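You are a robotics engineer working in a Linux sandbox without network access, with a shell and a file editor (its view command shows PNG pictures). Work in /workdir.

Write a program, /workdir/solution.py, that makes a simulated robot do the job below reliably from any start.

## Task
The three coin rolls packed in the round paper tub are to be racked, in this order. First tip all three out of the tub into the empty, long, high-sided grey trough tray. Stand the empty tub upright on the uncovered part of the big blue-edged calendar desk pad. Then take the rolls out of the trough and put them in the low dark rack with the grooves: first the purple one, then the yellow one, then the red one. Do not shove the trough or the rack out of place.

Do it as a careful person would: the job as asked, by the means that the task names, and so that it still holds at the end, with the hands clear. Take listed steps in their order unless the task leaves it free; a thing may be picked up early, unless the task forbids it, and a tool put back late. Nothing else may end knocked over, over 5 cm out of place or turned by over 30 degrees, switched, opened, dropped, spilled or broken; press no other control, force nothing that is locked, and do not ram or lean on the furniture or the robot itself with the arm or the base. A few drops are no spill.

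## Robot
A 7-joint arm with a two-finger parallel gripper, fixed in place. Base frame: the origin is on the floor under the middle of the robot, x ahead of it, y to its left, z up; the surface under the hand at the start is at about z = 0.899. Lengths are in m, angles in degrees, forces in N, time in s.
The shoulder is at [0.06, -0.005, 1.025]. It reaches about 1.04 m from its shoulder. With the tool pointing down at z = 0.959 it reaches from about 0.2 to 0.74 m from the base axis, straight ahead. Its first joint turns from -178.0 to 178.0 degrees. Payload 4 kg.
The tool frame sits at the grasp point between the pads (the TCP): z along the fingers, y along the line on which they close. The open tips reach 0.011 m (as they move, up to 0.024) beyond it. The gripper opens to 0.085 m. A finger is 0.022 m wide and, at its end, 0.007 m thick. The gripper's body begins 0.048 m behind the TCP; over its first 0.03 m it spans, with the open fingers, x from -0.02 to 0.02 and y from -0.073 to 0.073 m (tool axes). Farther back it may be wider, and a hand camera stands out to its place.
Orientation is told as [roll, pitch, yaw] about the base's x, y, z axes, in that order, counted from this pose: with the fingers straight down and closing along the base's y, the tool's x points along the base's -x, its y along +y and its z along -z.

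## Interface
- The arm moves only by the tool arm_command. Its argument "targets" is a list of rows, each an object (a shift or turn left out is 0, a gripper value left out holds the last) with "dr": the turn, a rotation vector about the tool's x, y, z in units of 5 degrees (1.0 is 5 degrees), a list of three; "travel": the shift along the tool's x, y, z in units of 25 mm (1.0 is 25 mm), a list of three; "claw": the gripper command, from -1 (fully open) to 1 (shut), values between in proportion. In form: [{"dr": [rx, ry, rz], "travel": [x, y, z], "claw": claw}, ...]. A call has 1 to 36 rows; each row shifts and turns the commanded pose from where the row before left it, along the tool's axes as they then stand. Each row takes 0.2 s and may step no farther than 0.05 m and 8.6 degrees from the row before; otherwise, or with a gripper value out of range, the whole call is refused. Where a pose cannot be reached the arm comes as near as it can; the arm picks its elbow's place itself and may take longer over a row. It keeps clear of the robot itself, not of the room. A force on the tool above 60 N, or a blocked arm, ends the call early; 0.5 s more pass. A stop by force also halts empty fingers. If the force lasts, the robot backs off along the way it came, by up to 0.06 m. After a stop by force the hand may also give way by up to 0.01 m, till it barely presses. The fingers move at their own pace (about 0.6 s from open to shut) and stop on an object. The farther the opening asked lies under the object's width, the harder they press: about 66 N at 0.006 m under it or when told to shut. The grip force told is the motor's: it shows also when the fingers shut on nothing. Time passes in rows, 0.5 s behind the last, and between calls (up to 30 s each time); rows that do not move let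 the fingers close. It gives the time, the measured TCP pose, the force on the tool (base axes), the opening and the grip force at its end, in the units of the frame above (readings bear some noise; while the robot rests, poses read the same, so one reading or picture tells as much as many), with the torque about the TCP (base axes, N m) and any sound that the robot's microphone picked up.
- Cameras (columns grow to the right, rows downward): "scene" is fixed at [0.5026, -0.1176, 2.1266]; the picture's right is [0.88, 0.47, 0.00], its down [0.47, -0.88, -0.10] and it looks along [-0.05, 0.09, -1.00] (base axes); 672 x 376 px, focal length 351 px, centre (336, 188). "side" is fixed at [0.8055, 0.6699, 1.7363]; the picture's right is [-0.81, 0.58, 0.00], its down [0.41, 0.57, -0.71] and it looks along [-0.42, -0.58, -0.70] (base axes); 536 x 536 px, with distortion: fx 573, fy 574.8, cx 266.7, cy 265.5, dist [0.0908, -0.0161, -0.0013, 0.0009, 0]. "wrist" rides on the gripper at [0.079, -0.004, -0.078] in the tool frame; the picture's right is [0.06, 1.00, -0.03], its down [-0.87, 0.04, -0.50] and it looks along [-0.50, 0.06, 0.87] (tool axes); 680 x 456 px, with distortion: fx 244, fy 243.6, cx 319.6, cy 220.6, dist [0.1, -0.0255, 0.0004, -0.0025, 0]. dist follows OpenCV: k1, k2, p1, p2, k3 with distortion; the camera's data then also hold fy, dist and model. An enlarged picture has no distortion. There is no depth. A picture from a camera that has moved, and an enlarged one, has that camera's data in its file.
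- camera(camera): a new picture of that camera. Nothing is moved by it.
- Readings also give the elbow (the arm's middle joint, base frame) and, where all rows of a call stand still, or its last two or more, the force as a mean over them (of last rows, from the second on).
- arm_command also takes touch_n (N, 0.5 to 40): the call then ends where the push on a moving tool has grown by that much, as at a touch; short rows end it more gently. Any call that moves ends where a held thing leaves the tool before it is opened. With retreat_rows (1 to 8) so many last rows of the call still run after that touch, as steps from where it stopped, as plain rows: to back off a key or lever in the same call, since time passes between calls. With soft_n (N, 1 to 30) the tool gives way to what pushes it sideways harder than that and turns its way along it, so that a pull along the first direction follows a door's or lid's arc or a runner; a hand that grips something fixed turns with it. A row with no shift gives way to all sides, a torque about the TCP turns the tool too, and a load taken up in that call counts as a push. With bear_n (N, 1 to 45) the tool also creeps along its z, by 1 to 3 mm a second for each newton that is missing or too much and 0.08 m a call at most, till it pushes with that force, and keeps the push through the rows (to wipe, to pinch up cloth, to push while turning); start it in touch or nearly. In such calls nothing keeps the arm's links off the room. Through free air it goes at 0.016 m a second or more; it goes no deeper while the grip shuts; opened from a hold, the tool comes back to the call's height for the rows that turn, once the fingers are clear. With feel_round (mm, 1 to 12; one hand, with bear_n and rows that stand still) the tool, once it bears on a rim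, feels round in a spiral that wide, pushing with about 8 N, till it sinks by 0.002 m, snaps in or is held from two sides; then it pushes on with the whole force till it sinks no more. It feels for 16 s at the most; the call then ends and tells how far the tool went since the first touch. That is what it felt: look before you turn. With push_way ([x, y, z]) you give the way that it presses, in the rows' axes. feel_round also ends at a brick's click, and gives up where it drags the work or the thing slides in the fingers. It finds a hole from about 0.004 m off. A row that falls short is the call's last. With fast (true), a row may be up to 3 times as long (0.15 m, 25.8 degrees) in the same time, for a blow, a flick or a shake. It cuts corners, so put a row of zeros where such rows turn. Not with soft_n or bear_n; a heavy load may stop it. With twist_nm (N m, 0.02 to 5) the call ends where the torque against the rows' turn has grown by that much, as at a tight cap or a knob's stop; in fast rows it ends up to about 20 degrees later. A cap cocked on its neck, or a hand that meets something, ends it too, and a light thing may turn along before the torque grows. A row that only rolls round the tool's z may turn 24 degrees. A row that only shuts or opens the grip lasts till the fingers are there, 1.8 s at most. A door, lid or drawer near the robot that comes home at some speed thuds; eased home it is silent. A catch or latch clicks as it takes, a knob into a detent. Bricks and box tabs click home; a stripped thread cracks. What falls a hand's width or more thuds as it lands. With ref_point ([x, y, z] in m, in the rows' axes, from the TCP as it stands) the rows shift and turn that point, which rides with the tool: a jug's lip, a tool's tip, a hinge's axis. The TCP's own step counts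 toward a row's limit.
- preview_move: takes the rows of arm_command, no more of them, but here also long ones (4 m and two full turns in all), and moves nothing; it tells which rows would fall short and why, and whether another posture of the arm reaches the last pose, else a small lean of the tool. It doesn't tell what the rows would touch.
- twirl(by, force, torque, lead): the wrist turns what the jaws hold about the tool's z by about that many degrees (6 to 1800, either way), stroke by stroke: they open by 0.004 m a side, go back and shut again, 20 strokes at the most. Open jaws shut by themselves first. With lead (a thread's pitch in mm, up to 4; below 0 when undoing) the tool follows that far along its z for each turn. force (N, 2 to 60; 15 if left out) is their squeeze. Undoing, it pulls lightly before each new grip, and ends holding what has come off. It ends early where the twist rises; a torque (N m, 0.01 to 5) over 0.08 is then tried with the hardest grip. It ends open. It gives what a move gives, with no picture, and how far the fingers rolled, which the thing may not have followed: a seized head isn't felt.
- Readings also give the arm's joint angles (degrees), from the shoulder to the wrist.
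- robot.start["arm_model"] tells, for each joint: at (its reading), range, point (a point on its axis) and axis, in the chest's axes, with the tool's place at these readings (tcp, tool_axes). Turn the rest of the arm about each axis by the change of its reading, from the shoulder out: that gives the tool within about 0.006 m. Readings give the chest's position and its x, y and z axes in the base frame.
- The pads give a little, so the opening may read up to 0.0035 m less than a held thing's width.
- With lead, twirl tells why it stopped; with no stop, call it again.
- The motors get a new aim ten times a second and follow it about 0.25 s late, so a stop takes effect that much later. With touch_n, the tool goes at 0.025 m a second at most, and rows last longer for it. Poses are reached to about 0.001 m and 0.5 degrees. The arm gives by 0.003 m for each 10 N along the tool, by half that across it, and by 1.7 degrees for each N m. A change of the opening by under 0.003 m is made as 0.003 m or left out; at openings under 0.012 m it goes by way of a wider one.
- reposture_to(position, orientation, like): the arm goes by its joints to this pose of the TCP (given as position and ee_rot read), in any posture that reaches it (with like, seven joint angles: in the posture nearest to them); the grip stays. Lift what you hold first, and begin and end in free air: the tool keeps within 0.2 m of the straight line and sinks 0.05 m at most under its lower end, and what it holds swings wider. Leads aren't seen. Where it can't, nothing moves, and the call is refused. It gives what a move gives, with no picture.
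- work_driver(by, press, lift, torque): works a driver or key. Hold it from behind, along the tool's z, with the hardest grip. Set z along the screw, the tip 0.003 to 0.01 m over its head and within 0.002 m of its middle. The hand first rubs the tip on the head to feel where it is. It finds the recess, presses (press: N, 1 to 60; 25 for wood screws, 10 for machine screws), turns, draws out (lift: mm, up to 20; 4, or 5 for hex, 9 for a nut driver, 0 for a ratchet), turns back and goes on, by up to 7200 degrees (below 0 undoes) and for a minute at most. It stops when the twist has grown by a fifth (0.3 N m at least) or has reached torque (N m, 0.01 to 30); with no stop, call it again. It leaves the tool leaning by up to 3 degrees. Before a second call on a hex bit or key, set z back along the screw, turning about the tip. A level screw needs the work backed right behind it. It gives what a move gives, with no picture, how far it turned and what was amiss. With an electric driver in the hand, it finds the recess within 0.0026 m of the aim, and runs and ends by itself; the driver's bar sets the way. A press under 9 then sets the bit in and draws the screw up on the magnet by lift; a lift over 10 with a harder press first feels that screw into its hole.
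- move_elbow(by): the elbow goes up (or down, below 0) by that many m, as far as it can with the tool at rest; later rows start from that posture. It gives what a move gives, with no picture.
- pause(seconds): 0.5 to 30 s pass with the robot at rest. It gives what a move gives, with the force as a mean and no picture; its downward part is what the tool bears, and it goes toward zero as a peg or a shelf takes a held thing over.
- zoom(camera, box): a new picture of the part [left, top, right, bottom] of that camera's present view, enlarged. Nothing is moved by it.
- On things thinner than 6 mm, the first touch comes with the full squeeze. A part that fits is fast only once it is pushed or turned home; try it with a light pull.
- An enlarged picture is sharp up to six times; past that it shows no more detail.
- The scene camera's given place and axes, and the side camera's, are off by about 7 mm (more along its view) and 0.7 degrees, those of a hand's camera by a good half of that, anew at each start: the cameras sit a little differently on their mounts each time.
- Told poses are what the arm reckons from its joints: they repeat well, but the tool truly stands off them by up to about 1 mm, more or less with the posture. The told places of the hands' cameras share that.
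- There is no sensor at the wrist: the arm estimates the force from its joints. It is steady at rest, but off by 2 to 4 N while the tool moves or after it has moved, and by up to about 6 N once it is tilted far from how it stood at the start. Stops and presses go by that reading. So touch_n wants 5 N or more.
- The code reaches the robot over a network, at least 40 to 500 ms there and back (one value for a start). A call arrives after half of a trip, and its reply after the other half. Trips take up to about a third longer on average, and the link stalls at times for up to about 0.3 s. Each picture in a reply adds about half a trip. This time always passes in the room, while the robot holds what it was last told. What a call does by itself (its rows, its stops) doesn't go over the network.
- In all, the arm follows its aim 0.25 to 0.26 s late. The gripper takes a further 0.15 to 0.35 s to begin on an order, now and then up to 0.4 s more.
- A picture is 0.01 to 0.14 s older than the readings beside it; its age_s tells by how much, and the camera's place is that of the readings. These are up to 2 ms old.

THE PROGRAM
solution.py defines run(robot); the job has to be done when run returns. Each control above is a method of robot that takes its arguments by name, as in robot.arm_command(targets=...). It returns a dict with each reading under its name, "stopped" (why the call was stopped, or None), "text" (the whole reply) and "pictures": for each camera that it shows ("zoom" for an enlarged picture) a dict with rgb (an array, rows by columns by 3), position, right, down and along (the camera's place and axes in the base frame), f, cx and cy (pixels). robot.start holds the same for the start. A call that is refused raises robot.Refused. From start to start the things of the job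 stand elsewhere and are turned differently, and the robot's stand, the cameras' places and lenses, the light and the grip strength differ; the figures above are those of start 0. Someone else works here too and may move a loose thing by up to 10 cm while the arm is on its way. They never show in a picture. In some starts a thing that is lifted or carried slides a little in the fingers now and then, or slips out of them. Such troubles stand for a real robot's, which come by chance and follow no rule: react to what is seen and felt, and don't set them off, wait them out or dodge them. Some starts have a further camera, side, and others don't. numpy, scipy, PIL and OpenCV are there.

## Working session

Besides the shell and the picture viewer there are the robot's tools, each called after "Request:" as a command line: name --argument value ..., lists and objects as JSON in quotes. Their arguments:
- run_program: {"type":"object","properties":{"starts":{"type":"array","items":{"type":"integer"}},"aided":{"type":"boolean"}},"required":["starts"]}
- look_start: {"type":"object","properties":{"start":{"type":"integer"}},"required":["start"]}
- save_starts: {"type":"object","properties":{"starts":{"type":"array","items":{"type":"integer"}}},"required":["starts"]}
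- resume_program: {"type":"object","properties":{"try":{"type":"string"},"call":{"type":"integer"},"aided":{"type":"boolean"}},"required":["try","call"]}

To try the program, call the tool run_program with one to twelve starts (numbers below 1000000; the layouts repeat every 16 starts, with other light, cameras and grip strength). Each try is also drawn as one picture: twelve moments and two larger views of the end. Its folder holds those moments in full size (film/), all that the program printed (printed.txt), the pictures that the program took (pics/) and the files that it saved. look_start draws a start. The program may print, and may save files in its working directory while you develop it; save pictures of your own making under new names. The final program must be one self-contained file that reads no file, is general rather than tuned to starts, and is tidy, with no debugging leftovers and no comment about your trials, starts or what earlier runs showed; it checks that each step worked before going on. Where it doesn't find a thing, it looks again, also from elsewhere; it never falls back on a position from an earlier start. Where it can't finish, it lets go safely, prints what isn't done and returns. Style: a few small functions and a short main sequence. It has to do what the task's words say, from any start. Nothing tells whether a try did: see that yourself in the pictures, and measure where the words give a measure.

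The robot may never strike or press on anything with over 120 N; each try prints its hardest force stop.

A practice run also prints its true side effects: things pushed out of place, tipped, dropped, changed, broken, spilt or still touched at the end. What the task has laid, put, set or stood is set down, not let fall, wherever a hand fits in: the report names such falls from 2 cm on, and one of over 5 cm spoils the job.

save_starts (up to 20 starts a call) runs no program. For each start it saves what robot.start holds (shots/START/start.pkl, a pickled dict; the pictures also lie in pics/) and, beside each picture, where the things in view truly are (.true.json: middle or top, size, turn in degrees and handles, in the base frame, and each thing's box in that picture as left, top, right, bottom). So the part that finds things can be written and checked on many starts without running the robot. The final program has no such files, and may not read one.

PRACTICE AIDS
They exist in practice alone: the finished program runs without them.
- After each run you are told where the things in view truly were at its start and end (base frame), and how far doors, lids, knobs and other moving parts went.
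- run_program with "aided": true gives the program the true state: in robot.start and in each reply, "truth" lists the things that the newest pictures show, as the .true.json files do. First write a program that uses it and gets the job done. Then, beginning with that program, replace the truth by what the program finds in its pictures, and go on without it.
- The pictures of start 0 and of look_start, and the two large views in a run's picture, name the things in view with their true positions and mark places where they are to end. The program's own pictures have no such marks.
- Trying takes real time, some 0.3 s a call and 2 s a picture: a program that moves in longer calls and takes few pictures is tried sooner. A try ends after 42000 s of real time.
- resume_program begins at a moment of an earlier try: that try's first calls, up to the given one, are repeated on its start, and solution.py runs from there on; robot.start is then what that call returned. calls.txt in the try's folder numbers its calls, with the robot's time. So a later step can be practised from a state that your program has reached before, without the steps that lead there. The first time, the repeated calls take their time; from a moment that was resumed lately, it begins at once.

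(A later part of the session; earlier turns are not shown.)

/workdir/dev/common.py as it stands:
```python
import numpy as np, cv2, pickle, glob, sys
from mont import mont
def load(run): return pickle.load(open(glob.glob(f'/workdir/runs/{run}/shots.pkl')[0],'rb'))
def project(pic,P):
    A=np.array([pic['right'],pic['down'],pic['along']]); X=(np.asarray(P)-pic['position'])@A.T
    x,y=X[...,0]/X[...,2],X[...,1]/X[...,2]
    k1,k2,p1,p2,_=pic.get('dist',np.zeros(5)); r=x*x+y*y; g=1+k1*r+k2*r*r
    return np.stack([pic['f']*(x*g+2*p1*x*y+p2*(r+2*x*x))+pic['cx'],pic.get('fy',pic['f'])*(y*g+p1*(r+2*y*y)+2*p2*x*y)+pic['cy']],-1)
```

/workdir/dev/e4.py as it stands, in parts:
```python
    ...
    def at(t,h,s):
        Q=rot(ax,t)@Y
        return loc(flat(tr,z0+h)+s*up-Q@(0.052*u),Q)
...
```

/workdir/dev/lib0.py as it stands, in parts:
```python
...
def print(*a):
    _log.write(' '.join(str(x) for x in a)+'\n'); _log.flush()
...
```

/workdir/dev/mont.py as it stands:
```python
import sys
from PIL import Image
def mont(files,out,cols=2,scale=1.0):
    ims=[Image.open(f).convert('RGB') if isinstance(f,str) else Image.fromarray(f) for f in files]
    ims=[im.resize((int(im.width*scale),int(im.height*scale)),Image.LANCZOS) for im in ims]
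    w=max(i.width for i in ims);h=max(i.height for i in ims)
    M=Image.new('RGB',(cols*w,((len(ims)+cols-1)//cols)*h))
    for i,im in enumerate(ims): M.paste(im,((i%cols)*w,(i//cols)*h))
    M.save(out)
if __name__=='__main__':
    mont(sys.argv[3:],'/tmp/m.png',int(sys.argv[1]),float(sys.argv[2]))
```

View /workdir/start0/pics/000_scene.png

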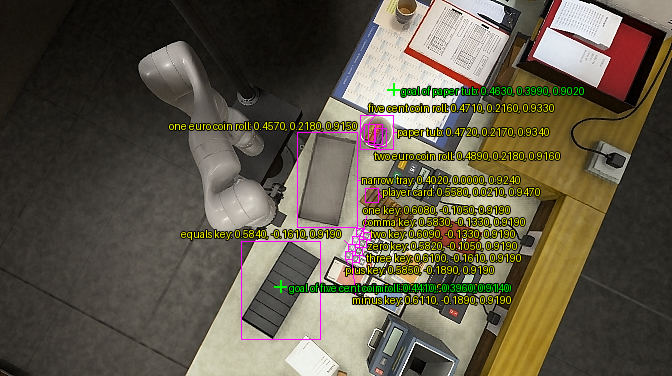

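```bash
cd /workdir; python3 -c "
import pickle,numpy as np
for i in range(16):
    s=pickle.load(open(f'shots/{i}/start.pkl','rb'))
    print(i,s['position'],s['ee_rot'],s['joint angles'],s['elbow'],list(s['pictures']))
print(s['arm_model'])
print(s['text'][:3000])
"; for s in 22 26 27 30; do cut -c1-200 runs/013_start$s/log.txt | sed 's/.* q //' ; done; sed 's/.* q //' runs/009_start16/log.txt | grep '^\[' | head -50
```

```text
0 [0.3349, -0.1701, 1.1992] [0.2, 0.0, 0.0] [-2.9, 1.5, 30.7, 77.0, -0.9, 101.7, -146.6] [0.0739, -0.007, 1.445] ['scene', 'wrist', 'side']
1 [0.2982, 0.2298, 1.2442] [0.0, 0.0, 0.0] [43.9, 4.9, 0.1, 64.7, 0.0, 110.4, 136.2] [0.09, 0.0209, 1.444] ['scene', 'wrist', 'side']
2 [0.4204, 0.1864, 1.1899] [0.0, 0.0, 0.0] [11.0, 15.1, -23.9, 63.8, 6.2, 102.3, 147.2] [0.166, 0.015, 1.432] ['scene', 'wrist', 'side']
3 [0.3549, -0.1254, 1.2029] [0.0, 0.0, 0.0] [5.5, 1.1, 29.9, 76.7, -0.6, 102.3, -155.7] [0.072, -0.005, 1.4447] ['scene', 'wrist', 'side']
4 [0.3557, 0.1213, 1.2077] [0.0, 0.0, -0.2] [14.9, 2.1, -7.5, 74.7, 0.2, 103.2, 157.5] [0.076, -0.001, 1.445] ['scene', 'wrist', 'side']
5 [0.3767, -0.0021, 1.2223] [0.0, -0.1, 0.0] [108.7, -22.0, 74.3, 73.7, 22.8, 110.9, 152.9] [0.118, -0.1411, 1.4171] ['scene', 'wrist', 'side']
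6 [0.3231, -0.1927, 1.2006] [0.0, 0.0, 0.1] [-0.9, 1.9, 37.8, 76.5, -1.2, 101.9, -141.5] [0.0781, -0.007, 1.4449] ['scene', 'wrist', 'side']
7 [0.3893, 0.2026, 1.2332] [0.0, 0.0, -0.1] [21.9, 13.2, -14.1, 57.2, 3.4, 110.0, 145.4] [0.149, 0.0299, 1.4351] ['scene', 'wrist', 'side']
8 [0.3732, -0.0485, 1.2075] [0.0, -0.1, 0.0] [10.7, 0.9, 20.5, 76.0, -0.4, 103.1, -170.4] [0.0702, -0.004, 1.4451] ['scene', 'wrist', 'side']
9 [0.3414, -0.1574, 1.1926] [0.0, 0.0, 0.0] [-0.4, 1.2, 30.2, 78.6, -0.6, 100.4, -149.5] [0.0719, -0.0059, 1.445] ['scene', 'wrist', 'side']
10 [0.3484, 0.3005, 1.2094] [0.1, -0.1, 0.1] [45.4, 15.8, -0.9, 57.7, 0.2, 106.3, 133.9] [0.144, 0.0778, 1.43] ['scene', 'wrist', 'side']
11 [0.3452, 0.3039, 1.2082] [0.1, 0.0, -0.1] [47.1, 15.8, 0.7, 58.0, -0.2, 106.2, 133.5] [0.142, 0.0799, 1.4299] ['scene', 'wrist', 'side']
12 [0.3235, -0.1924, 1.2003] [0.0, 0.0, 0.1] [-1.0, 1.9, 37.5, 76.6, -1.2, 101.8, -141.7] [0.0771, -0.0071, 1.445] ['scene', 'wrist', 'side']
13 [0.3411, -0.1584, 1.1965] [0.2, 0.0, 0.0] [1.0, 1.3, 32.1, 77.7, -0.8, 101.3, -149.1] [0.073, -0.0059, 1.4451] ['scene', 'wrist', 'side']
14 [0.3179, 0.2011, 1.1995] [0.0, 0.0, -0.1] [37.4, 2.6, -0.3, 75.7, 0.0, 101.7, 142.2] [0.0791, 0.008, 1.4449] ['scene', 'wrist', 'side']
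15 [0.3521, -0.134, 1.1903] [-0.1, 0.0, 0.1] [-2.3, 1.0, 23.3, 79.1, -0.3, 99.9, -154.3] [0.07, -0.006, 1.445] ['scene', 'wrist', 'side']
{'at': [-2.28, 1.03, 23.32, 79.09, -0.33, 99.94, -154.35], 'range': [[-175.0, 175.0], [-126.0, 126.0], [-175.0, 175.0], [2.0, 145.0], [-175.0, 175.0], [-117.0, 117.0], [-175.0, 175.0]], 'point': [[0.06, 0.0, -0.1284], [0.0598, -0.0054, 0.0], [0.0633, -0.0119, 0.2103], [0.0699, -0.0063, 0.4206], [0.2579, -0.089, 0.4567], [0.3521, -0.1338, 0.475], [0.3522, -0.1339, 0.3075]], 'axis': [[0.0, 0.0, 1.0], [0.0397, 0.9992, 0.0], [-0.018, 0.0007, -0.9998], [0.4319, 0.9019, -0.0071], [-0.8888, 0.4243, -0.173], [0.431, 0.9023, -0.0015], [0.0002, 0.0015, 1.0]], 'slides': [False, False, False, False, False, False, False], 'tcp': [0.3521, -0.1341, 0.1655], 'tool_axes': [[-1.0, -0.0021, 0.0002], [-0.0021, 1.0, -0.0015], [-0.0002, -0.0015, -1.0]]}
clock: 0.0
position: [0.3521, -0.134, 1.1903]
ee_rot: [-0.1, 0.0, 0.1]
wrist_force: [0.0, 0.0, 0.0]
moment: [0.0, 0.0, 0.0]
grip_width: 0.0851
grasp_force: 0.1
joint angles: [-2.3, 1.0, 23.3, 79.1, -0.3, 99.9, -154.3]
elbow: [0.07, -0.006, 1.445]
chest position: [0.0, 0.0001, 1.0245]
chest axes: [[1.0, 0.0003, 0.0], [-0.0003, 1.0, 0.0], [0.0, 0.0, 1.0]]
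[89.4, -41.4, 91.6, 60.2, 44.9, 111.0, 117.2] []
[89.3, -55.5, 97.3, 54.1, 57.5, 104.3, 129.7] []
[111.8, -28.8, 79.6, 78.2, 29.6, 105.6, 115.1] []
  B PREVIEW would fall short: row 11, 12 (row 11: joint 1 at its end (1 is at the shoulder); short by 0.034 m and 3.0 degrees; another posture of the arm reaches the last pose) [0.467 0.341 1.072]
[90.2, -35.6, 104.1, 60.4, 35.9, 106.3, 123.4] []
[109.3, -50.4, 109.5, 52.4, 47.9, 100.8, 134.1] []
[109.3, -23.3, 86.7, 78.3, 23.8, 102.2, 122.4] []
  B PREVIEW would fall short: row 11, 12 (row 11: joint 1 at its end (1 is at the shoulder); short by 0.034 m and 3.0 degrees; another posture of the arm reaches the last pose) [0.467 0.341 1.08 ]
[89.4, -39.6, 95.3, 60.2, 42.1, 109.5, 119.3] []
[91.1, -51.8, 100.8, 57.6, 51.8, 102.0, 129.8] []
[109.8, -26.6, 81.6, 78.6, 27.2, 103.7, 117.9] []
  B PREVIEW would fall short: row 11, 12 (row 11: joint 1 at its end (1 is at the shoulder); short by 0.034 m and 3.0 degrees; another posture of the arm reaches the last pose) [0.467 0.341 1.08 ]
[89.2, -38.9, 96.7, 60.8, 41.0, 108.5, 119.6] []
[78.0, -45.7, 96.1, 78.1, 45.5, 94.0, 123.0] []
[110.2, -25.7, 83.3, 78.7, 26.5, 103.3, 118.8] []
  B PREVIEW would fall short: row 11, 12 (row 11: joint 1 at its end (1 is at the shoulder); short by 0.034 m and 3.0 degrees; another posture of the arm reaches the last pose) [0.467 0.341 1.071]
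[-48.5, 22.5, 8.9, 58.5, -3.3, 99.4, 151.6] []
[-45.9, 34.7, 6.9, 58.8, -3.8, 86.8, 160.9] []
[-17.4, 6.3, -11.4, 76.6, 1.5, 97.0, 146.2] []
[27.2, 33.3, -26.0, 59.1, 13.9, 90.3, 120.9] []
[23.6, 29.2, -16.4, 76.6, -1.8, 72.4, 72.5] []
[40.9, 26.4, 0.4, 67.3, -0.1, 86.3, -0.5] []
[42.0, 32.2, 7.7, 64.7, -14.8, 94.2, -44.6] []
[36.0, 28.3, -7.5, 59.0, 3.3, 92.6, 37.8] []
[31.3, 31.7, -17.2, 73.3, 9.3, 76.5, 75.1] []
[20.5, 35.4, -37.8, 72.9, 21.2, 78.6, 156.3] []
[9.8, 27.9, -23.9, 65.5, 10.7, 88.9, 119.0] []
[39.4, 7.7, -14.3, 116.2, 51.1, 57.2, 63.9] []
[39.9, 9.8, -14.2, 118.1, 53.6, 55.2, 59.8] []
[41.2, 14.7, -13.5, 121.3, 59.4, 51.5, 51.0] []
[38.9, 8.4, -15.1, 113.9, 50.2, 58.8, 65.6] []
[34.0, 18.3, -2.4, 100.3, 26.6, 93.1, 26.0] []
[-16.8, 30.0, 8.6, 88.4, -20.3, 102.5, 109.1] []
[-20.4, 34.6, 7.5, 86.4, -22.3, 106.4, 113.4] []
[-22.2, 37.1, 6.6, 85.9, -24.1, 108.6, 115.5] []
[-23.7, 39.4, 5.3, 86.0, -25.9, 110.6, 117.6] []
[-24.7, 41.5, 4.2, 86.9, -27.4, 111.6, 119.3] []
[-25.8, 43.8, 3.1, 87.4, -29.1, 113.3, 120.4] []
[-29.2, 47.5, -2.0, 87.3, -29.9, 114.7, 120.7] []
[-35.1, 52.7, -11.7, 87.3, -29.8, 114.7, 118.5] []
[-40.2, 50.2, -20.6, 86.3, -29.7, 115.7, 110.7] []
[22.3, 21.7, -24.3, 97.7, 28.9, 98.7, 15.5] []
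[55.0, 46.9, -27.1, 54.7, 49.7, 109.8, 38.8] []
[54.3, 49.4, -26.7, 61.5, 48.8, 102.8, 32.9] []
[55.6, 46.1, -26.0, 52.5, 49.2, 111.2, 40.9] []
[26.3, 45.8, -45.4, 39.5, 31.5, 102.2, 95.9] []
[-19.5, -11.7, -19.4, 114.0, -7.5, 67.6, 18.3] []
[-25.2, -4.2, -5.1, 108.8, -6.9, 67.6, 38.3] []
```

```bash
cd /workdir/dev; cat > ortho.py <<'E'
from common import *
def ortho(pic,z,x0,x1,y0,y1,res):
    xs=np.arange(x1,x0,-res); ys=np.arange(y1,y0,-res)
    P=np.stack([*np.meshgrid(xs,ys,indexing='ij'),np.full((len(xs),len(ys)),z)],-1)
    uv=project(pic,P).astype(np.float32)
    return cv2.remap(pic['rgb'],uv[...,0],uv[...,1],cv2.INTER_CUBIC)
E
python3 -c "
from ortho import *
ims=[]
for i in (1,2,5,7,9,10,12,14):
    s=pickle.load(open(f'../shots/{i}/start.pkl','rb'))
    ims.append(ortho(s['pictures']['scene'],0.92,0.15,0.85,-0.85,0.9,0.0022))
mont(ims,'/tmp/m.png',2)
"
```

```text
(no output)
```

View /tmp/m.png

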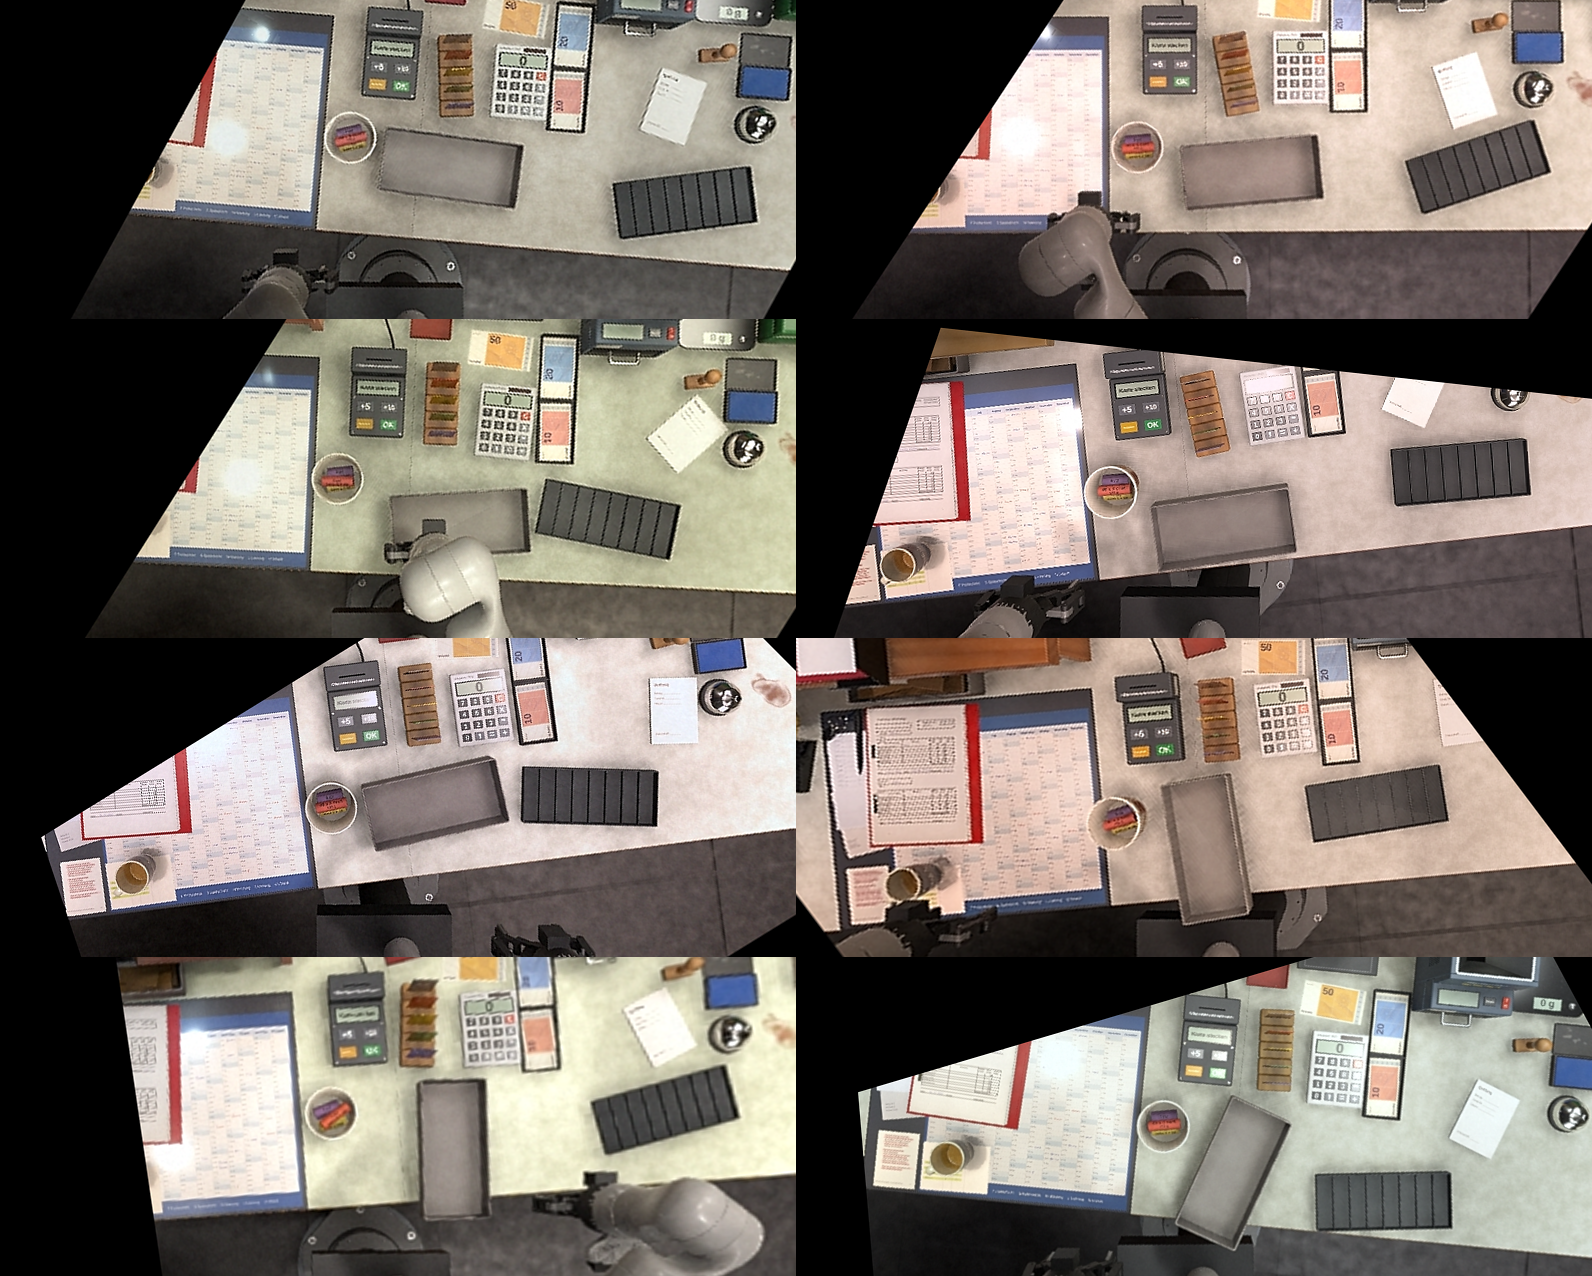

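```bash
cd /workdir/dev; python3 -c "
from ortho import *
S={s['label']:s for s in load('009_start16')}
print(list(S))
mont([S[k]['pic']['rgb'] for k in ('survey1','rack','cal2','tub','pregrasp','held','poured','trough0','trough1')],'/tmp/m.png',3,0.8)
"
```

```text
['start', 'survey0', 'scene0', 'rack', 'survey1', 'cal0', 'cal1', 'cal2', 'cal3', 'cal4', 'geo', 'tub', 'pregrasp', 'held', 'heldscene', 'over', 'overscene', 'poured', 'tubset', 'trough0', 'trough1', 'sceneend']
```

View /tmp/m.png

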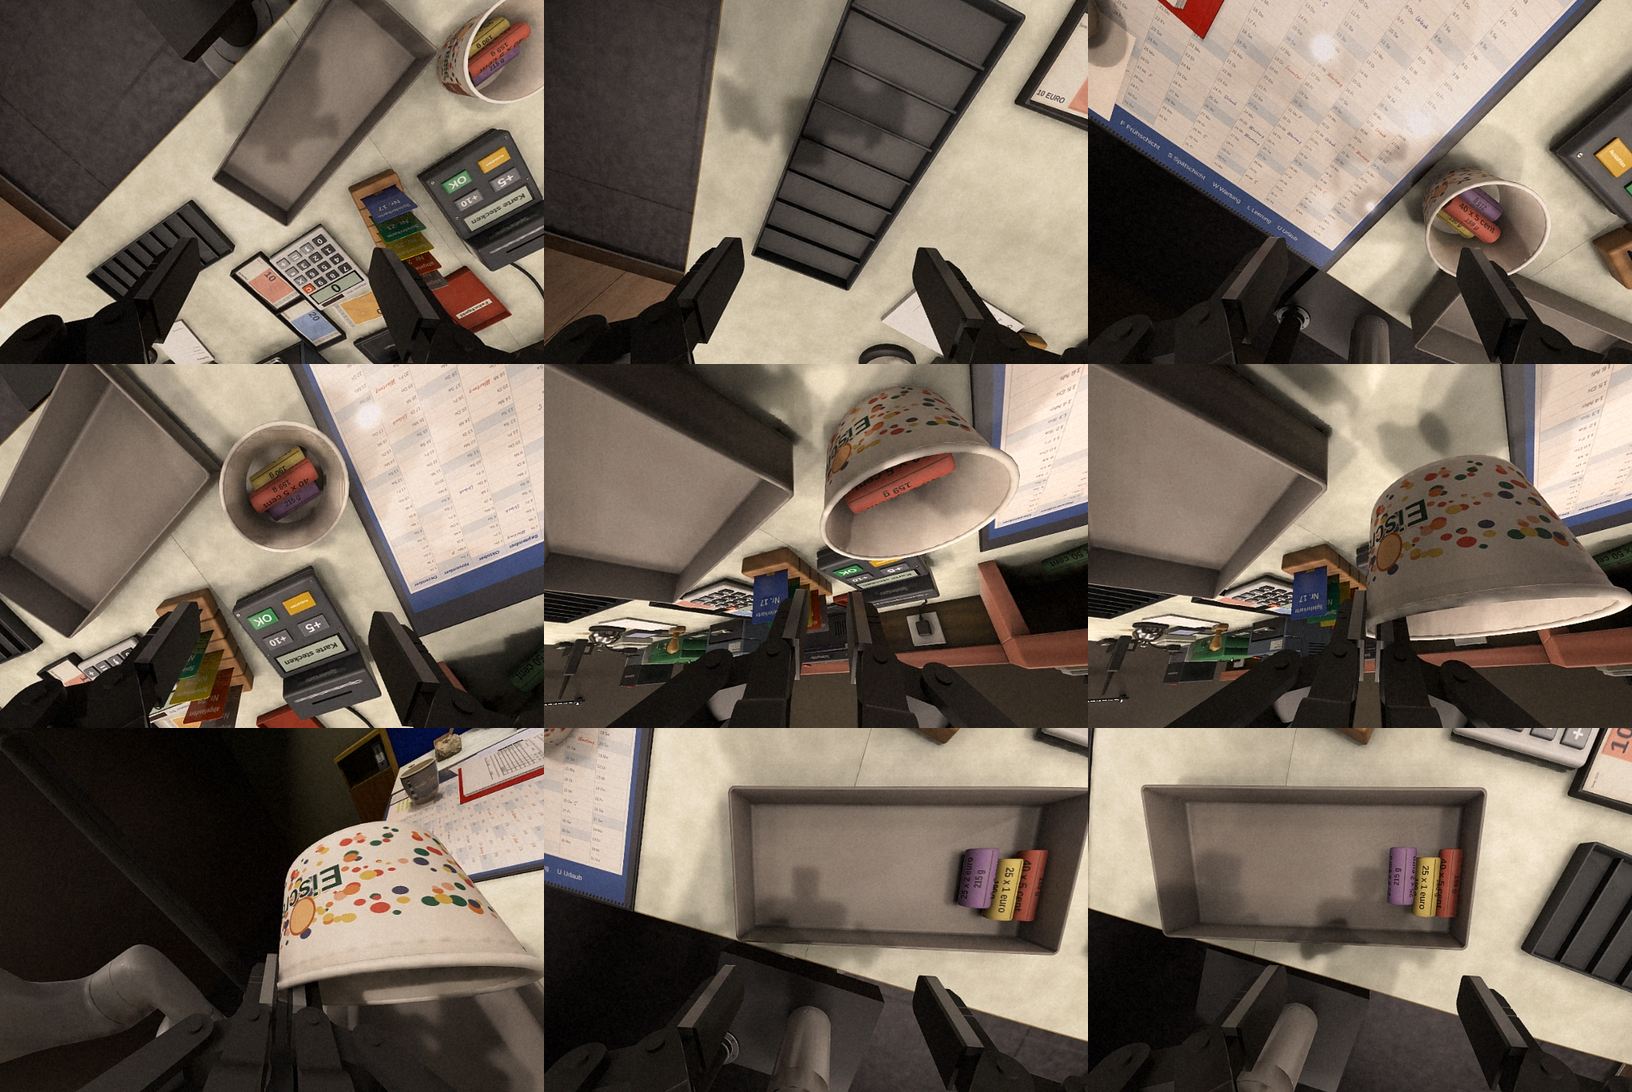

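```bash
cd /workdir/dev; python3 -c "
import json
for t in json.load(open('../shots/0/pics/000_scene.true.json')) if isinstance(json.load(open('../shots/0/pics/000_scene.true.json')),list) else json.load(open('../shots/0/pics/000_scene.true.json'))['things']:
    if 'key' not in t['name']: print(json.dumps(t)[:330])
"; python3 -c "
from ortho import *
S={s['label']:s for s in load('009_start16')}
a=S['trough0']['pic']['rgb'][120:270,480:660]; b=S['trough1']['pic']['rgb'][120:270,340:520]; c=S['tub']['pic']['rgb'][70:235,270:450]; d=S['rack']['pic']['rgb'][150:315,270:450]
mont([a,b,c,d],'/tmp/m.png',4,2.2)
"
```

```text
{"name": "paper tub", "centre": [0.472, 0.217, 0.934], "size": [0.106, 0.103, 0.069], "yaw": -91.0, "tilt": 0, "foot_top_z": [0.899, 0.968], "box": [360, 115, 393, 149]}
{"name": "narrow tray", "centre": [0.402, 0.0, 0.924], "size": [0.142, 0.3, 0.049], "yaw": 16.0, "tilt": 0, "foot_top_z": [0.899, 0.948], "box": [297, 132, 357, 227]}
{"name": "desk pad", "top": [0.463, 0.399, 0.902], "size": [0.2, 0.32], "yaw": -88.0}
{"name": "two euro coin roll", "centre": [0.489, 0.218, 0.916], "size": [0.057, 0.026, 0.026], "yaw": 95.0, "tilt": 1, "foot_top_z": [0.903, 0.929], "box": [374, 128, 386, 146]}
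{"name": "coin roll tray", "centre": [0.441, -0.396, 0.908], "size": [0.3, 0.125, 0.018], "yaw": 87.0, "tilt": 0, "foot_top_z": [0.899, 0.917], "box": [241, 241, 320, 339]}
{"name": "one euro coin roll", "centre": [0.457, 0.218, 0.915], "size": [0.06, 0.023, 0.023], "yaw": -88.0, "tilt": 0, "foot_top_z": [0.903, 0.926], "box": [364, 124, 375, 141]}
{"name": "five cent coin roll", "centre": [0.471, 0.216, 0.933], "size": [0.069, 0.022, 0.022], "yaw": -86.0, "tilt": 11, "foot_top_z": [0.92, 0.946], "box": [368, 124, 382, 144]}
{"name": "player card", "centre": [0.558, 0.021, 0.947], "size": [0.054, 0.001, 0.086], "yaw": -99.0, "tilt": 2, "foot_top_z": [0.904, 0.99], "box": [365, 188, 378, 202]}
```

View /tmp/m.png

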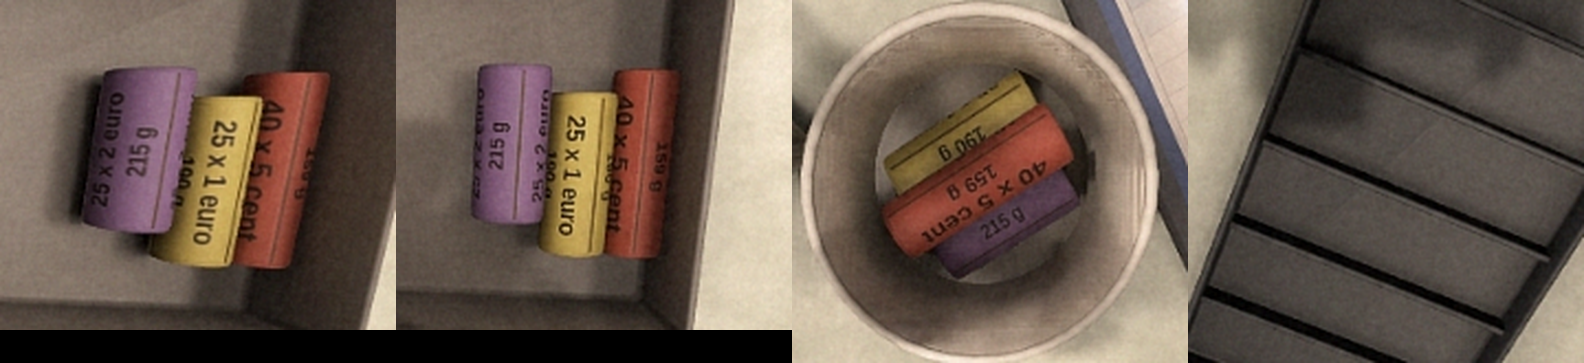

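```bash
cd /workdir/dev; cat > p1.py <<'E'
import numpy as np, cv2
from scipy.optimize import least_squares
from scipy.spatial.transform import Rotation as Rot
UP=np.array([0,0,1.0])
def heading(deg): return np.array([np.cos(np.radians(deg)),np.sin(np.radians(deg)),0.0])
def turn(axis,deg): return Rot.from_rotvec(np.radians(deg)*np.asarray(axis,float)).as_matrix()
def at_height(p,z): return np.array([p[0],p[1],z])

class View:
    def __init__(s,pic,mount=np.zeros(6)):
        s.pic=pic
        axes=np.array([pic['right'],pic['down'],pic['along']]).T
        s.origin=np.array(pic['position'])+axes@mount[:3]
        s.axes=axes@Rot.from_rotvec(mount[3:]).as_matrix()
        s.K=np.array([[pic['f'],0,pic['cx']],[0,pic.get('fy',pic['f']),pic['cy']],[0,0,1.0]])
        s.dist=np.array(pic.get('dist',np.zeros(5)),float)
    def pixels(s,P):
        X=(P-s.origin)@s.axes
        x,y=X[...,0]/X[...,2],X[...,1]/X[...,2]
        k1,k2,p1,p2,_=s.dist; r=x*x+y*y; g=1+k1*r+k2*r*r
        uv=np.stack([x*g+2*p1*x*y+p2*(r+2*x*x),y*g+p1*(r+2*y*y)+2*p2*x*y],-1)*np.diag(s.K)[:2]+s.K[:2,2]
        return np.where(((X[...,2]>0)&(r<3))[...,None],uv,-9)
    def rays(s,uv):
        xy=cv2.undistortPoints(np.asarray(uv,float).reshape(-1,1,2),s.K,s.dist)[:,0]
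        return np.c_[xy,np.ones(len(xy))]@s.axes.T
    def on_plane(s,uv,z):
        d=s.rays(uv); return s.origin+d*((z-s.origin[2])/d[:,2:])
    def colours(s,P):
        uv=s.pixels(P).astype(np.float32)
        return cv2.remap(np.log(s.pic['rgb'].astype(np.float32)+12),uv[...,0],uv[...,1],cv2.INTER_LINEAR,borderValue=(np.nan,)*3)

def segment(a,b,step=0.003):
    a,b=np.array(a,float),np.array(b,float); L=np.linalg.norm(b-a); d=(b-a)/L
    t=np.arange(0.004,L-0.004,step)[:,None]
    return np.c_[a+t*d,np.tile([d[1],-d[0]],(len(t),1))]
def rectangle(l,w):
    c=np.array([[l,-w],[l,w],[-l,w],[-l,-w]])/2
    return np.vstack([segment(c[i-1],c[i]) for i in range(4)])
def circle(r):
    a=np.radians(np.arange(0,360,3)); n=np.c_[np.cos(a),np.sin(a)]
    return np.c_[r*n,n]
RES=0.003
def grid(z,centre,half):
    xs=centre[0]+np.arange(-half[0],half[0],RES); ys=centre[1]+np.arange(-half[1],half[1],RES)
    return np.stack([*np.meshgrid(xs,ys,indexing='ij'),np.full((len(xs),len(ys)),z)],-1)
def blur(a,s): return cv2.GaussianBlur(np.nan_to_num(a),(0,0),s)
def edge_field(img):
    g=img.mean(-1); gx,gy=np.gradient(cv2.GaussianBlur(g,(0,0),0.6))
    e=gx*gx+gy*gy+0.02**2
    return blur((gx*gx-gy*gy)/e,0.8),blur(2*gx*gy/e,0.8)
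def stamp(xy,w,n):
    k=np.zeros((2*n+1,2*n+1),np.float32); ij=np.round(xy/RES).astype(int)+n
    np.add.at(k,(ij[:,0],ij[:,1]),w/len(xy)); return k
def search(P,img,outline,yaws,inside=None):
    a,b=edge_field(img); n=int(np.linalg.norm(outline[:,:2],axis=1).max()/RES)+2
    f=lambda im,k: cv2.filter2D(im,-1,k,borderType=cv2.BORDER_CONSTANT)
    best=(-9,)
    for yaw in yaws:
        R=turn(UP,yaw)[:2,:2]; xy=outline[:,:2]@R.T; nx,ny=(outline[:,2:]@R.T).T
        s=f(a,stamp(xy,nx*nx-ny*ny,n))+f(b,stamp(xy,2*nx*ny,n))
        if inside is not None: s+=f(inside,stamp(np.vstack([xy*k for k in (0.2,0.45,0.7)]),1.0,n))
        i=np.unravel_index(s.argmax(),s.shape)
        if s[i]>best[0]: best=(s[i],P[i],yaw)
    return best
E
cat > t2.py <<'E'
from p1 import *
import pickle,json,time
def tru(i,cam='scene'):
    j=json.load(open(f'../shots/{i}/pics/000_{cam}.true.json')); j=j if isinstance(j,list) else j['things']
    return {t['name']:t for t in j}
def chroma(img):
    c=img-img.mean(-1,keepdims=True); return c
for i in range(16):
    s=pickle.load(open(f'../shots/{i}/start.pkl','rb')); T=tru(i); v=View(s['pictures']['scene']); out=[]; t0=time.time()
    for name,h,ol,yaws in (('narrow tray',.049,rectangle(.3,.142),range(0,180,3)),('coin roll tray',.018,rectangle(.3,.125),range(0,180,3)),('paper tub',.069,circle(.05),[0])):
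        P=grid(0.9+h,(0.45,0),(0.4,0.85)); img=v.colours(P)
        g=img.mean(-1); ref=np.nanpercentile(g,75); c=chroma(img); c-=np.nanmedian(c[g>ref-0.3],axis=0); sat=np.linalg.norm(c,axis=-1)
        a,b=edge_field(img)
        if name=='narrow tray': ins=np.nan_to_num((g<ref-0.1)*(g>ref-1.0)*(sat<0.15)*0.5-np.hypot(a,b)*0.5)
        elif name=='coin roll tray': ins=np.nan_to_num((g<ref-0.6)*(sat<0.2)*0.5)
        else: ins=np.nan_to_num((sat>0.25)*0.5)
        sc,p,y=search(P,img,ol,yaws,ins.astype(np.float32))
        t=T[name]; e=1000*(p-t['centre'])[:2]; ty=t['yaw']+(90 if name=='narrow tray' else 0)
        out.append('%.2f (%4d,%4d) %4d'%(sc,*e,(y-ty+90)%180-90 if name!='paper tub' else 0))
    print(i,' | '.join(out),round(time.time()-t0,1))
E
python3 t2.py
```

```text
0 1.23 (   5,  -3)   -1 | 1.36 (   2,   0)    0 | 1.13 (   7,  -1)    0 3.2
1 1.04 (  14, -19)   -2 | 1.28 (  14, -19)   -2 | 1.10 (  14, -24)    0 3.2
2 1.13 (  -9,  32)    1 | 1.40 ( -10,  23)    0 | 1.16 (  -6,  12)    0 3.1
3 1.19 (  12,   0)    0 | 1.41 (  15,   2)    1 | 1.19 (   7,  -8)    0 3.1
4 1.15 (  -5,  -1)   -1 | 1.34 (  -4,  -1)    0 | 1.17 (  -2,  -5)    0 2.9
5 0.86 (   3,  -2)    0 | 1.33 (   5, -16)    0 | 1.11 (  -1, -22)    0 2.8
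6 0.94 (   0,   0)    1 | 1.37 (   5,   6)    1 | 1.15 (  -8,  -5)    0 2.9
7 1.22 (   5,  13)    1 | 1.31 (   4,  17)    1 | 1.08 (   8,   9)    0 3.0
8 1.17 (  -7,  -9)    0 | 1.28 (  -1,  -7)    2 | 1.17 (  -6,  -3)    0 3.0
9 1.15 (   1,   3)    0 | 1.38 (   1,   7)    2 | 1.07 (   0,  -1)    0 3.0
10 1.08 (   2,  11)   -1 | 1.37 (   2,   8)    0 | 1.00 (   3,   7)    0 3.0
11 1.14 (  -4,  -5)    1 | 1.35 (   0,  -6)    0 | 1.18 (  -5,  -5)    0 3.0
12 1.18 (   5,  -4)    2 | 1.41 (   9,   0)    0 | 1.21 (   5,  -9)    0 2.9
13 1.08 (   4,  -9)   -1 | 1.35 (   6,  -5)    1 | 1.07 (   5, -16)    0 2.8
14 1.18 ( -10,   8)    1 | 1.36 (  -6,  10)   -1 | 1.17 ( -10,   3)    0 2.7
15 1.12 (   2,  -3)    0 | 1.28 (   3,  -2)   -1 | 1.09 (   0,  -8)    0 2.8
```

```bash
cd /workdir/dev; cat > t3.py <<'E'
from p1 import *
from mont import mont
import pickle,json,time
def tru(i,cam='scene'):
    j=json.load(open(f'../shots/{i}/pics/000_{cam}.true.json')); j=j if isinstance(j,list) else j['things']
    return {t['name']:t for t in j}
ims=[]
for i in range(16):
    s=pickle.load(open(f'../shots/{i}/start.pkl','rb')); T=tru(i); v=View(s['pictures']['scene']); out=[]; t0=time.time()
    for name,h,ol,yaws in (('narrow tray',.049,rectangle(.3,.142),range(0,180,3)),('coin roll tray',.018,rectangle(.3,.125),range(0,180,3)),('paper tub',.069,circle(.05),[0])):
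        P=grid(0.9+h,(0.45,0),(0.4,0.85)); img=v.colours(P)
        g=img.mean(-1); ref=np.nanpercentile(g,75); c=img-g[...,None]; c-=np.nanmedian(c[g>ref-0.3],axis=0); sat=np.linalg.norm(c,axis=-1)
        a,b=edge_field(img)
        if name=='narrow tray': ins=np.nan_to_num((g<ref-0.1)*(g>ref-1.0)*(sat<0.15)*0.5-np.hypot(a,b)*0.5)
        elif name=='coin roll tray': ins=np.nan_to_num((g<ref-0.6)*(sat<0.2)*0.5)
        else: ins=np.nan_to_num((sat>0.25)*0.5)
        t=T[name]; ins[np.linalg.norm((P-t['centre'])[...,:2],axis=-1)<0.06]=-3
        sc,p,y=search(P,img,ol,yaws,ins.astype(np.float32))
        out.append('%.2f (%4d,%4d)'%(sc,*(1000*p[:2])))
    P=grid(0.903,(0.45,0),(0.4,0.85)); img=v.colours(P)
    g=img.mean(-1); ref=np.nanpercentile(g,75); c=img-g[...,None]; c-=np.nanmedian(c[g>ref-0.3],axis=0); sat=np.linalg.norm(c,axis=-1)
    blue=(c[...,2]-c[...,0]>0.35)&(c[...,1]>c[...,0]); bare=(blur(g,1.0)>ref-0.3)&(sat<0.2)
    im=np.zeros(blue.shape+(3,),np.uint8); im[bare]=160; im[blue]=(0,80,255)
    D=cv2.distanceTransform(bare.astype(np.uint8),cv2.DIST_L2,5)*RES; im[D>0.075]=(255,255,0)
    if 'desk pad' in T: im[np.linalg.norm((P-T['desk pad']['top'])[...,:2],axis=-1)<0.012]=(255,0,0)
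    ims.append(im[::-1,::-1].copy())
    print(i,' | '.join(out),T.get('desk pad'))
mont(ims,'/tmp/m.png',4,0.7)
E
python3 t3.py
```

```text
0 0.85 ( 452,-393) | 0.92 ( 233,-615) | 0.87 ( 773,-243) {'name': 'desk pad', 'top': [0.463, 0.399, 0.902], 'size': [0.2, 0.32], 'yaw': -88.0}
1 0.77 ( 215,-528) | 0.91 ( 155,  32) | 0.80 ( 794,-234) {'name': 'desk pad', 'top': [0.536, 0.336, 0.901], 'size': [0.2, 0.32], 'yaw': -94.0}
2 0.81 ( 275,-537) | 1.02 ( 278,   5) | 0.85 ( 734,-702) {'name': 'desk pad', 'top': [0.545, 0.324, 0.893], 'size': [0.2, 0.32], 'yaw': -89.0}
3 0.79 ( 422,-546) | 1.13 ( 284,  59) | 0.84 ( 683,-738) {'name': 'desk pad', 'top': [0.56, 0.327, 0.906], 'size': [0.2, 0.32], 'yaw': -95.0}
4 0.91 ( 428,-549) | 0.94 ( 155,  11) | 0.73 ( 698, -84) {'name': 'desk pad', 'top': [0.502, 0.314, 0.911], 'size': [0.2, 0.32], 'yaw': -90.0}
5 0.78 ( 404,-408) | 0.86 ( 242, 320) | 0.89 ( 641,-717) {'name': 'desk pad', 'top': [0.501, 0.358, 0.898], 'size': [0.2, 0.32], 'yaw': -93.0}
6 0.76 ( 392,-519) | 1.02 ( 134,  44) | 0.83 ( 605,-750) {'name': 'desk pad', 'top': [0.54, 0.303, 0.903], 'size': [0.2, 0.32], 'yaw': -97.0}
7 0.84 ( 527,-546) | 0.93 ( 314,-657) | 0.78 ( 599, -15) {'name': 'desk pad', 'top': [0.452, 0.367, 0.898], 'size': [0.2, 0.32], 'yaw': -83.0}
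8 0.80 ( 398,-396) | 0.87 ( 215, 347) | 0.80 ( 788,-174) {'name': 'desk pad', 'top': [0.49, 0.355, 0.91], 'size': [0.2, 0.32], 'yaw': -89.0}
9 0.73 ( 329,-495) | 0.99 ( 176,  56) | 0.82 ( 815,-648) {'name': 'desk pad', 'top': [0.478, 0.354, 0.895], 'size': [0.2, 0.32], 'yaw': -83.0}Traceback (most recent call last):
  File "/workdir/dev/t3.py", line 25, in <module>
    if 'desk pad' in T: im[np.linalg.norm((P-T['desk pad']['top'])[...,:2],axis=-1)<0.012]=(255,0,0)
                                             ~~~~~~~~~~~~~^^^^^^^
KeyError: 'top'
```

View /tmp/m.png

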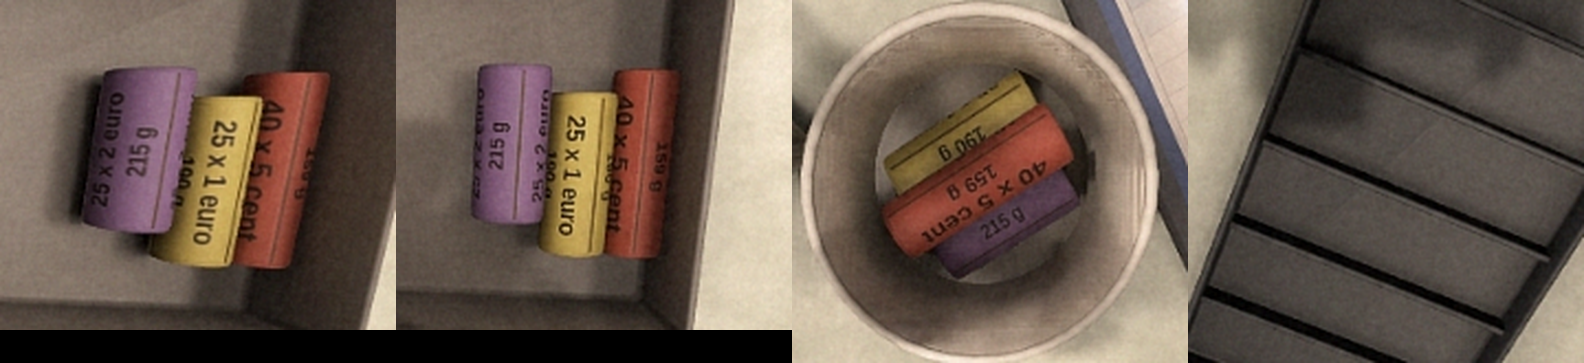

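```bash
cd /workdir/dev; python3 - <<'E'
import re
s=open('p1.py').read()
s=s.replace("def search(P,img,outline,yaws,inside=None):","def search(P,img,outline,yaws,inside,around):")
s=s.replace("        if inside is not None: s+=f(inside,stamp(np.vstack([xy*k for k in (0.2,0.45,0.7)]),1.0,n))","        s+=f(inside,stamp(np.vstack([xy*k for k in (0.15,0.35,0.55)]),1.0,n))+f(around,stamp(xy+0.015*np.c_[nx,ny],1.0,n))")
s=s.replace("/RES)+2","/RES)+8")
open('p1.py','w').write(s)
E
cat > t3.py <<'E'
from p1 import *
from mont import mont
import pickle,json,time
def tru(i,cam='scene'):
    j=json.load(open(f'../shots/{i}/pics/000_{cam}.true.json')); j=j if isinstance(j,list) else j['things']
    return {t['name']:t for t in j}
ims=[]
for i in range(16):
    s=pickle.load(open(f'../shots/{i}/start.pkl','rb')); T=tru(i); v=View(s['pictures']['scene']); out=[]; t0=time.time()
    for name,h,ol,yaws in (('narrow tray',.049,rectangle(.3,.142),range(0,180,4)),('coin roll tray',.018,rectangle(.3,.125),range(0,180,4)),('paper tub',.069,circle(.05),[0])):
        P=grid(0.9+h,(0.45,0),(0.4,0.85)); img=v.colours(P)
        g=img.mean(-1); ref=np.nanpercentile(g,75); c=img-g[...,None]; c-=np.nanmedian(c[g>ref-0.3],axis=0); sat=np.linalg.norm(c,axis=-1)
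        a,b=edge_field(img); bare=((g>ref-0.35)&(sat<0.2)).astype(np.float32)
        if name=='narrow tray': ins=np.nan_to_num((g<ref-0.05)*(g>ref-0.8)*(sat<0.15)*0.6-np.hypot(a,b)*0.5)
        elif name=='coin roll tray': ins=np.nan_to_num((g<ref-0.6)*(sat<0.2)*0.6)
        else: ins=np.nan_to_num(((sat>0.25)&(c[...,0]>c[...,1]))*1.0)
        t=T[name]; ins=ins.astype(np.float32)
        s0,p0,y=search(P,img,ol,yaws,ins,0.4*bare)
        ins[np.linalg.norm((P-t['centre'])[...,:2],axis=-1)<0.06]=-3
        sc,p,y=search(P,img,ol,yaws,ins,0.4*bare)
        out.append('%.2f %2d / %.2f (%4d,%4d)'%(s0,1000*np.linalg.norm((p0-t['centre'])[:2]),sc,*(1000*p[:2])))
    P=grid(0.903,(0.45,0),(0.4,0.85)); img=v.colours(P)
    g=img.mean(-1); ref=np.nanpercentile(g,75); c=img-g[...,None]; c-=np.nanmedian(c[g>ref-0.3],axis=0); sat=np.linalg.norm(c,axis=-1)
    blue=(c[...,2]-c[...,0]>0.35)&(c[...,1]>c[...,0]); bare=(blur(g,1.0)>ref-0.3)&(sat<0.2)
    im=np.zeros(blue.shape+(3,),np.uint8); im[bare]=160; im[blue]=(0,80,255)
    D=cv2.distanceTransform(bare.astype(np.uint8),cv2.DIST_L2,5)*RES; im[D>0.075]=(255,255,0)
    if 'top' in T['desk pad']: im[np.linalg.norm((P-T['desk pad']['top'])[...,:2],axis=-1)<0.012]=(255,0,0)
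    ims.append(im[::-1,::-1].copy())
    print(i,' | '.join(out))
mont(ims,'/tmp/m.png',4,0.7)
E
python3 t3.py
```

```text
0 1.65  6 / 1.29 ( 452,-393) | 1.83  2 / 1.19 ( 731, 149) | 2.03  7 / 1.67 ( 785,-141)
1 1.50 22 / 1.22 ( 416,-588) | 1.78 24 / 1.14 ( 269,  17) | 1.80 27 / 1.65 ( 797,-234)
2 1.63 33 / 1.04 ( 461,  29) | 1.90 25 / 1.29 ( 446,-486) | 1.93 13 / 1.64 ( 722, -45)
3 1.68 12 / 1.05 ( 422,-546) | 1.91 15 / 1.34 ( 284,  59) | 1.93 13 / 1.56 ( 812,-225)
4 1.68  3 / 1.08 ( 428,-546) | 1.78  5 / 1.11 ( 233,   5) | 1.99  6 / 1.42 ( 713, -81)
5 1.31 333 / 1.31 ( 404,-420) | 1.79 17 / 1.12 ( 386,-561) | 1.85 23 / 1.72 ( 764,-204)
6 1.24  0 / 0.96 ( 665,   0) | 1.81  9 / 1.14 ( 161,-696) | 1.90 12 / 1.65 ( 755,-252)
7 1.60 15 / 1.10 ( 380,  89) | 1.81 17 / 1.18 ( 314,-657) | 1.86 14 / 1.58 ( 599, -15)
8 1.59 10 / 1.02 ( 383,  86) | 1.73  5 / 1.09 ( 236,-534) | 1.89 10 / 1.66 ( 788,-174)
9 1.65  3 / 1.07 ( 467,  89) | 1.92  7 / 1.14 ( 506,-249) | 1.72  2 / 1.49 ( 353, 599)
10 1.50 12 / 1.35 ( 482,-375) | 1.85  8 / 1.30 ( 254,-417) | 1.78  7 / 1.61 ( 713, -45)
11 1.63  7 / 1.10 ( 491,  14) | 1.74  6 / 1.25 ( 755,   5) | 1.97 10 / 1.75 ( 713,-129)
12 1.54  7 / 0.99 ( 680, 101) | 1.87  9 / 1.17 ( 542,-666) | 2.12 11 / 1.62 ( 737, -12)
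13 1.52 10 / 1.36 ( 458,-429) | 1.87  8 / 1.18 ( 233,-417) | 1.87 17 / 1.66 ( 770,-150)
14 1.53 17 / 1.30 ( 332,-378) | 1.81 12 / 1.14 ( 155,-549) | 1.94 11 / 1.76 ( 746,-285)
15 1.57  4 / 1.36 ( 431,-435) | 1.76  4 / 1.22 ( 272,  95) | 1.86  9 / 1.57 ( 794,-222)
```

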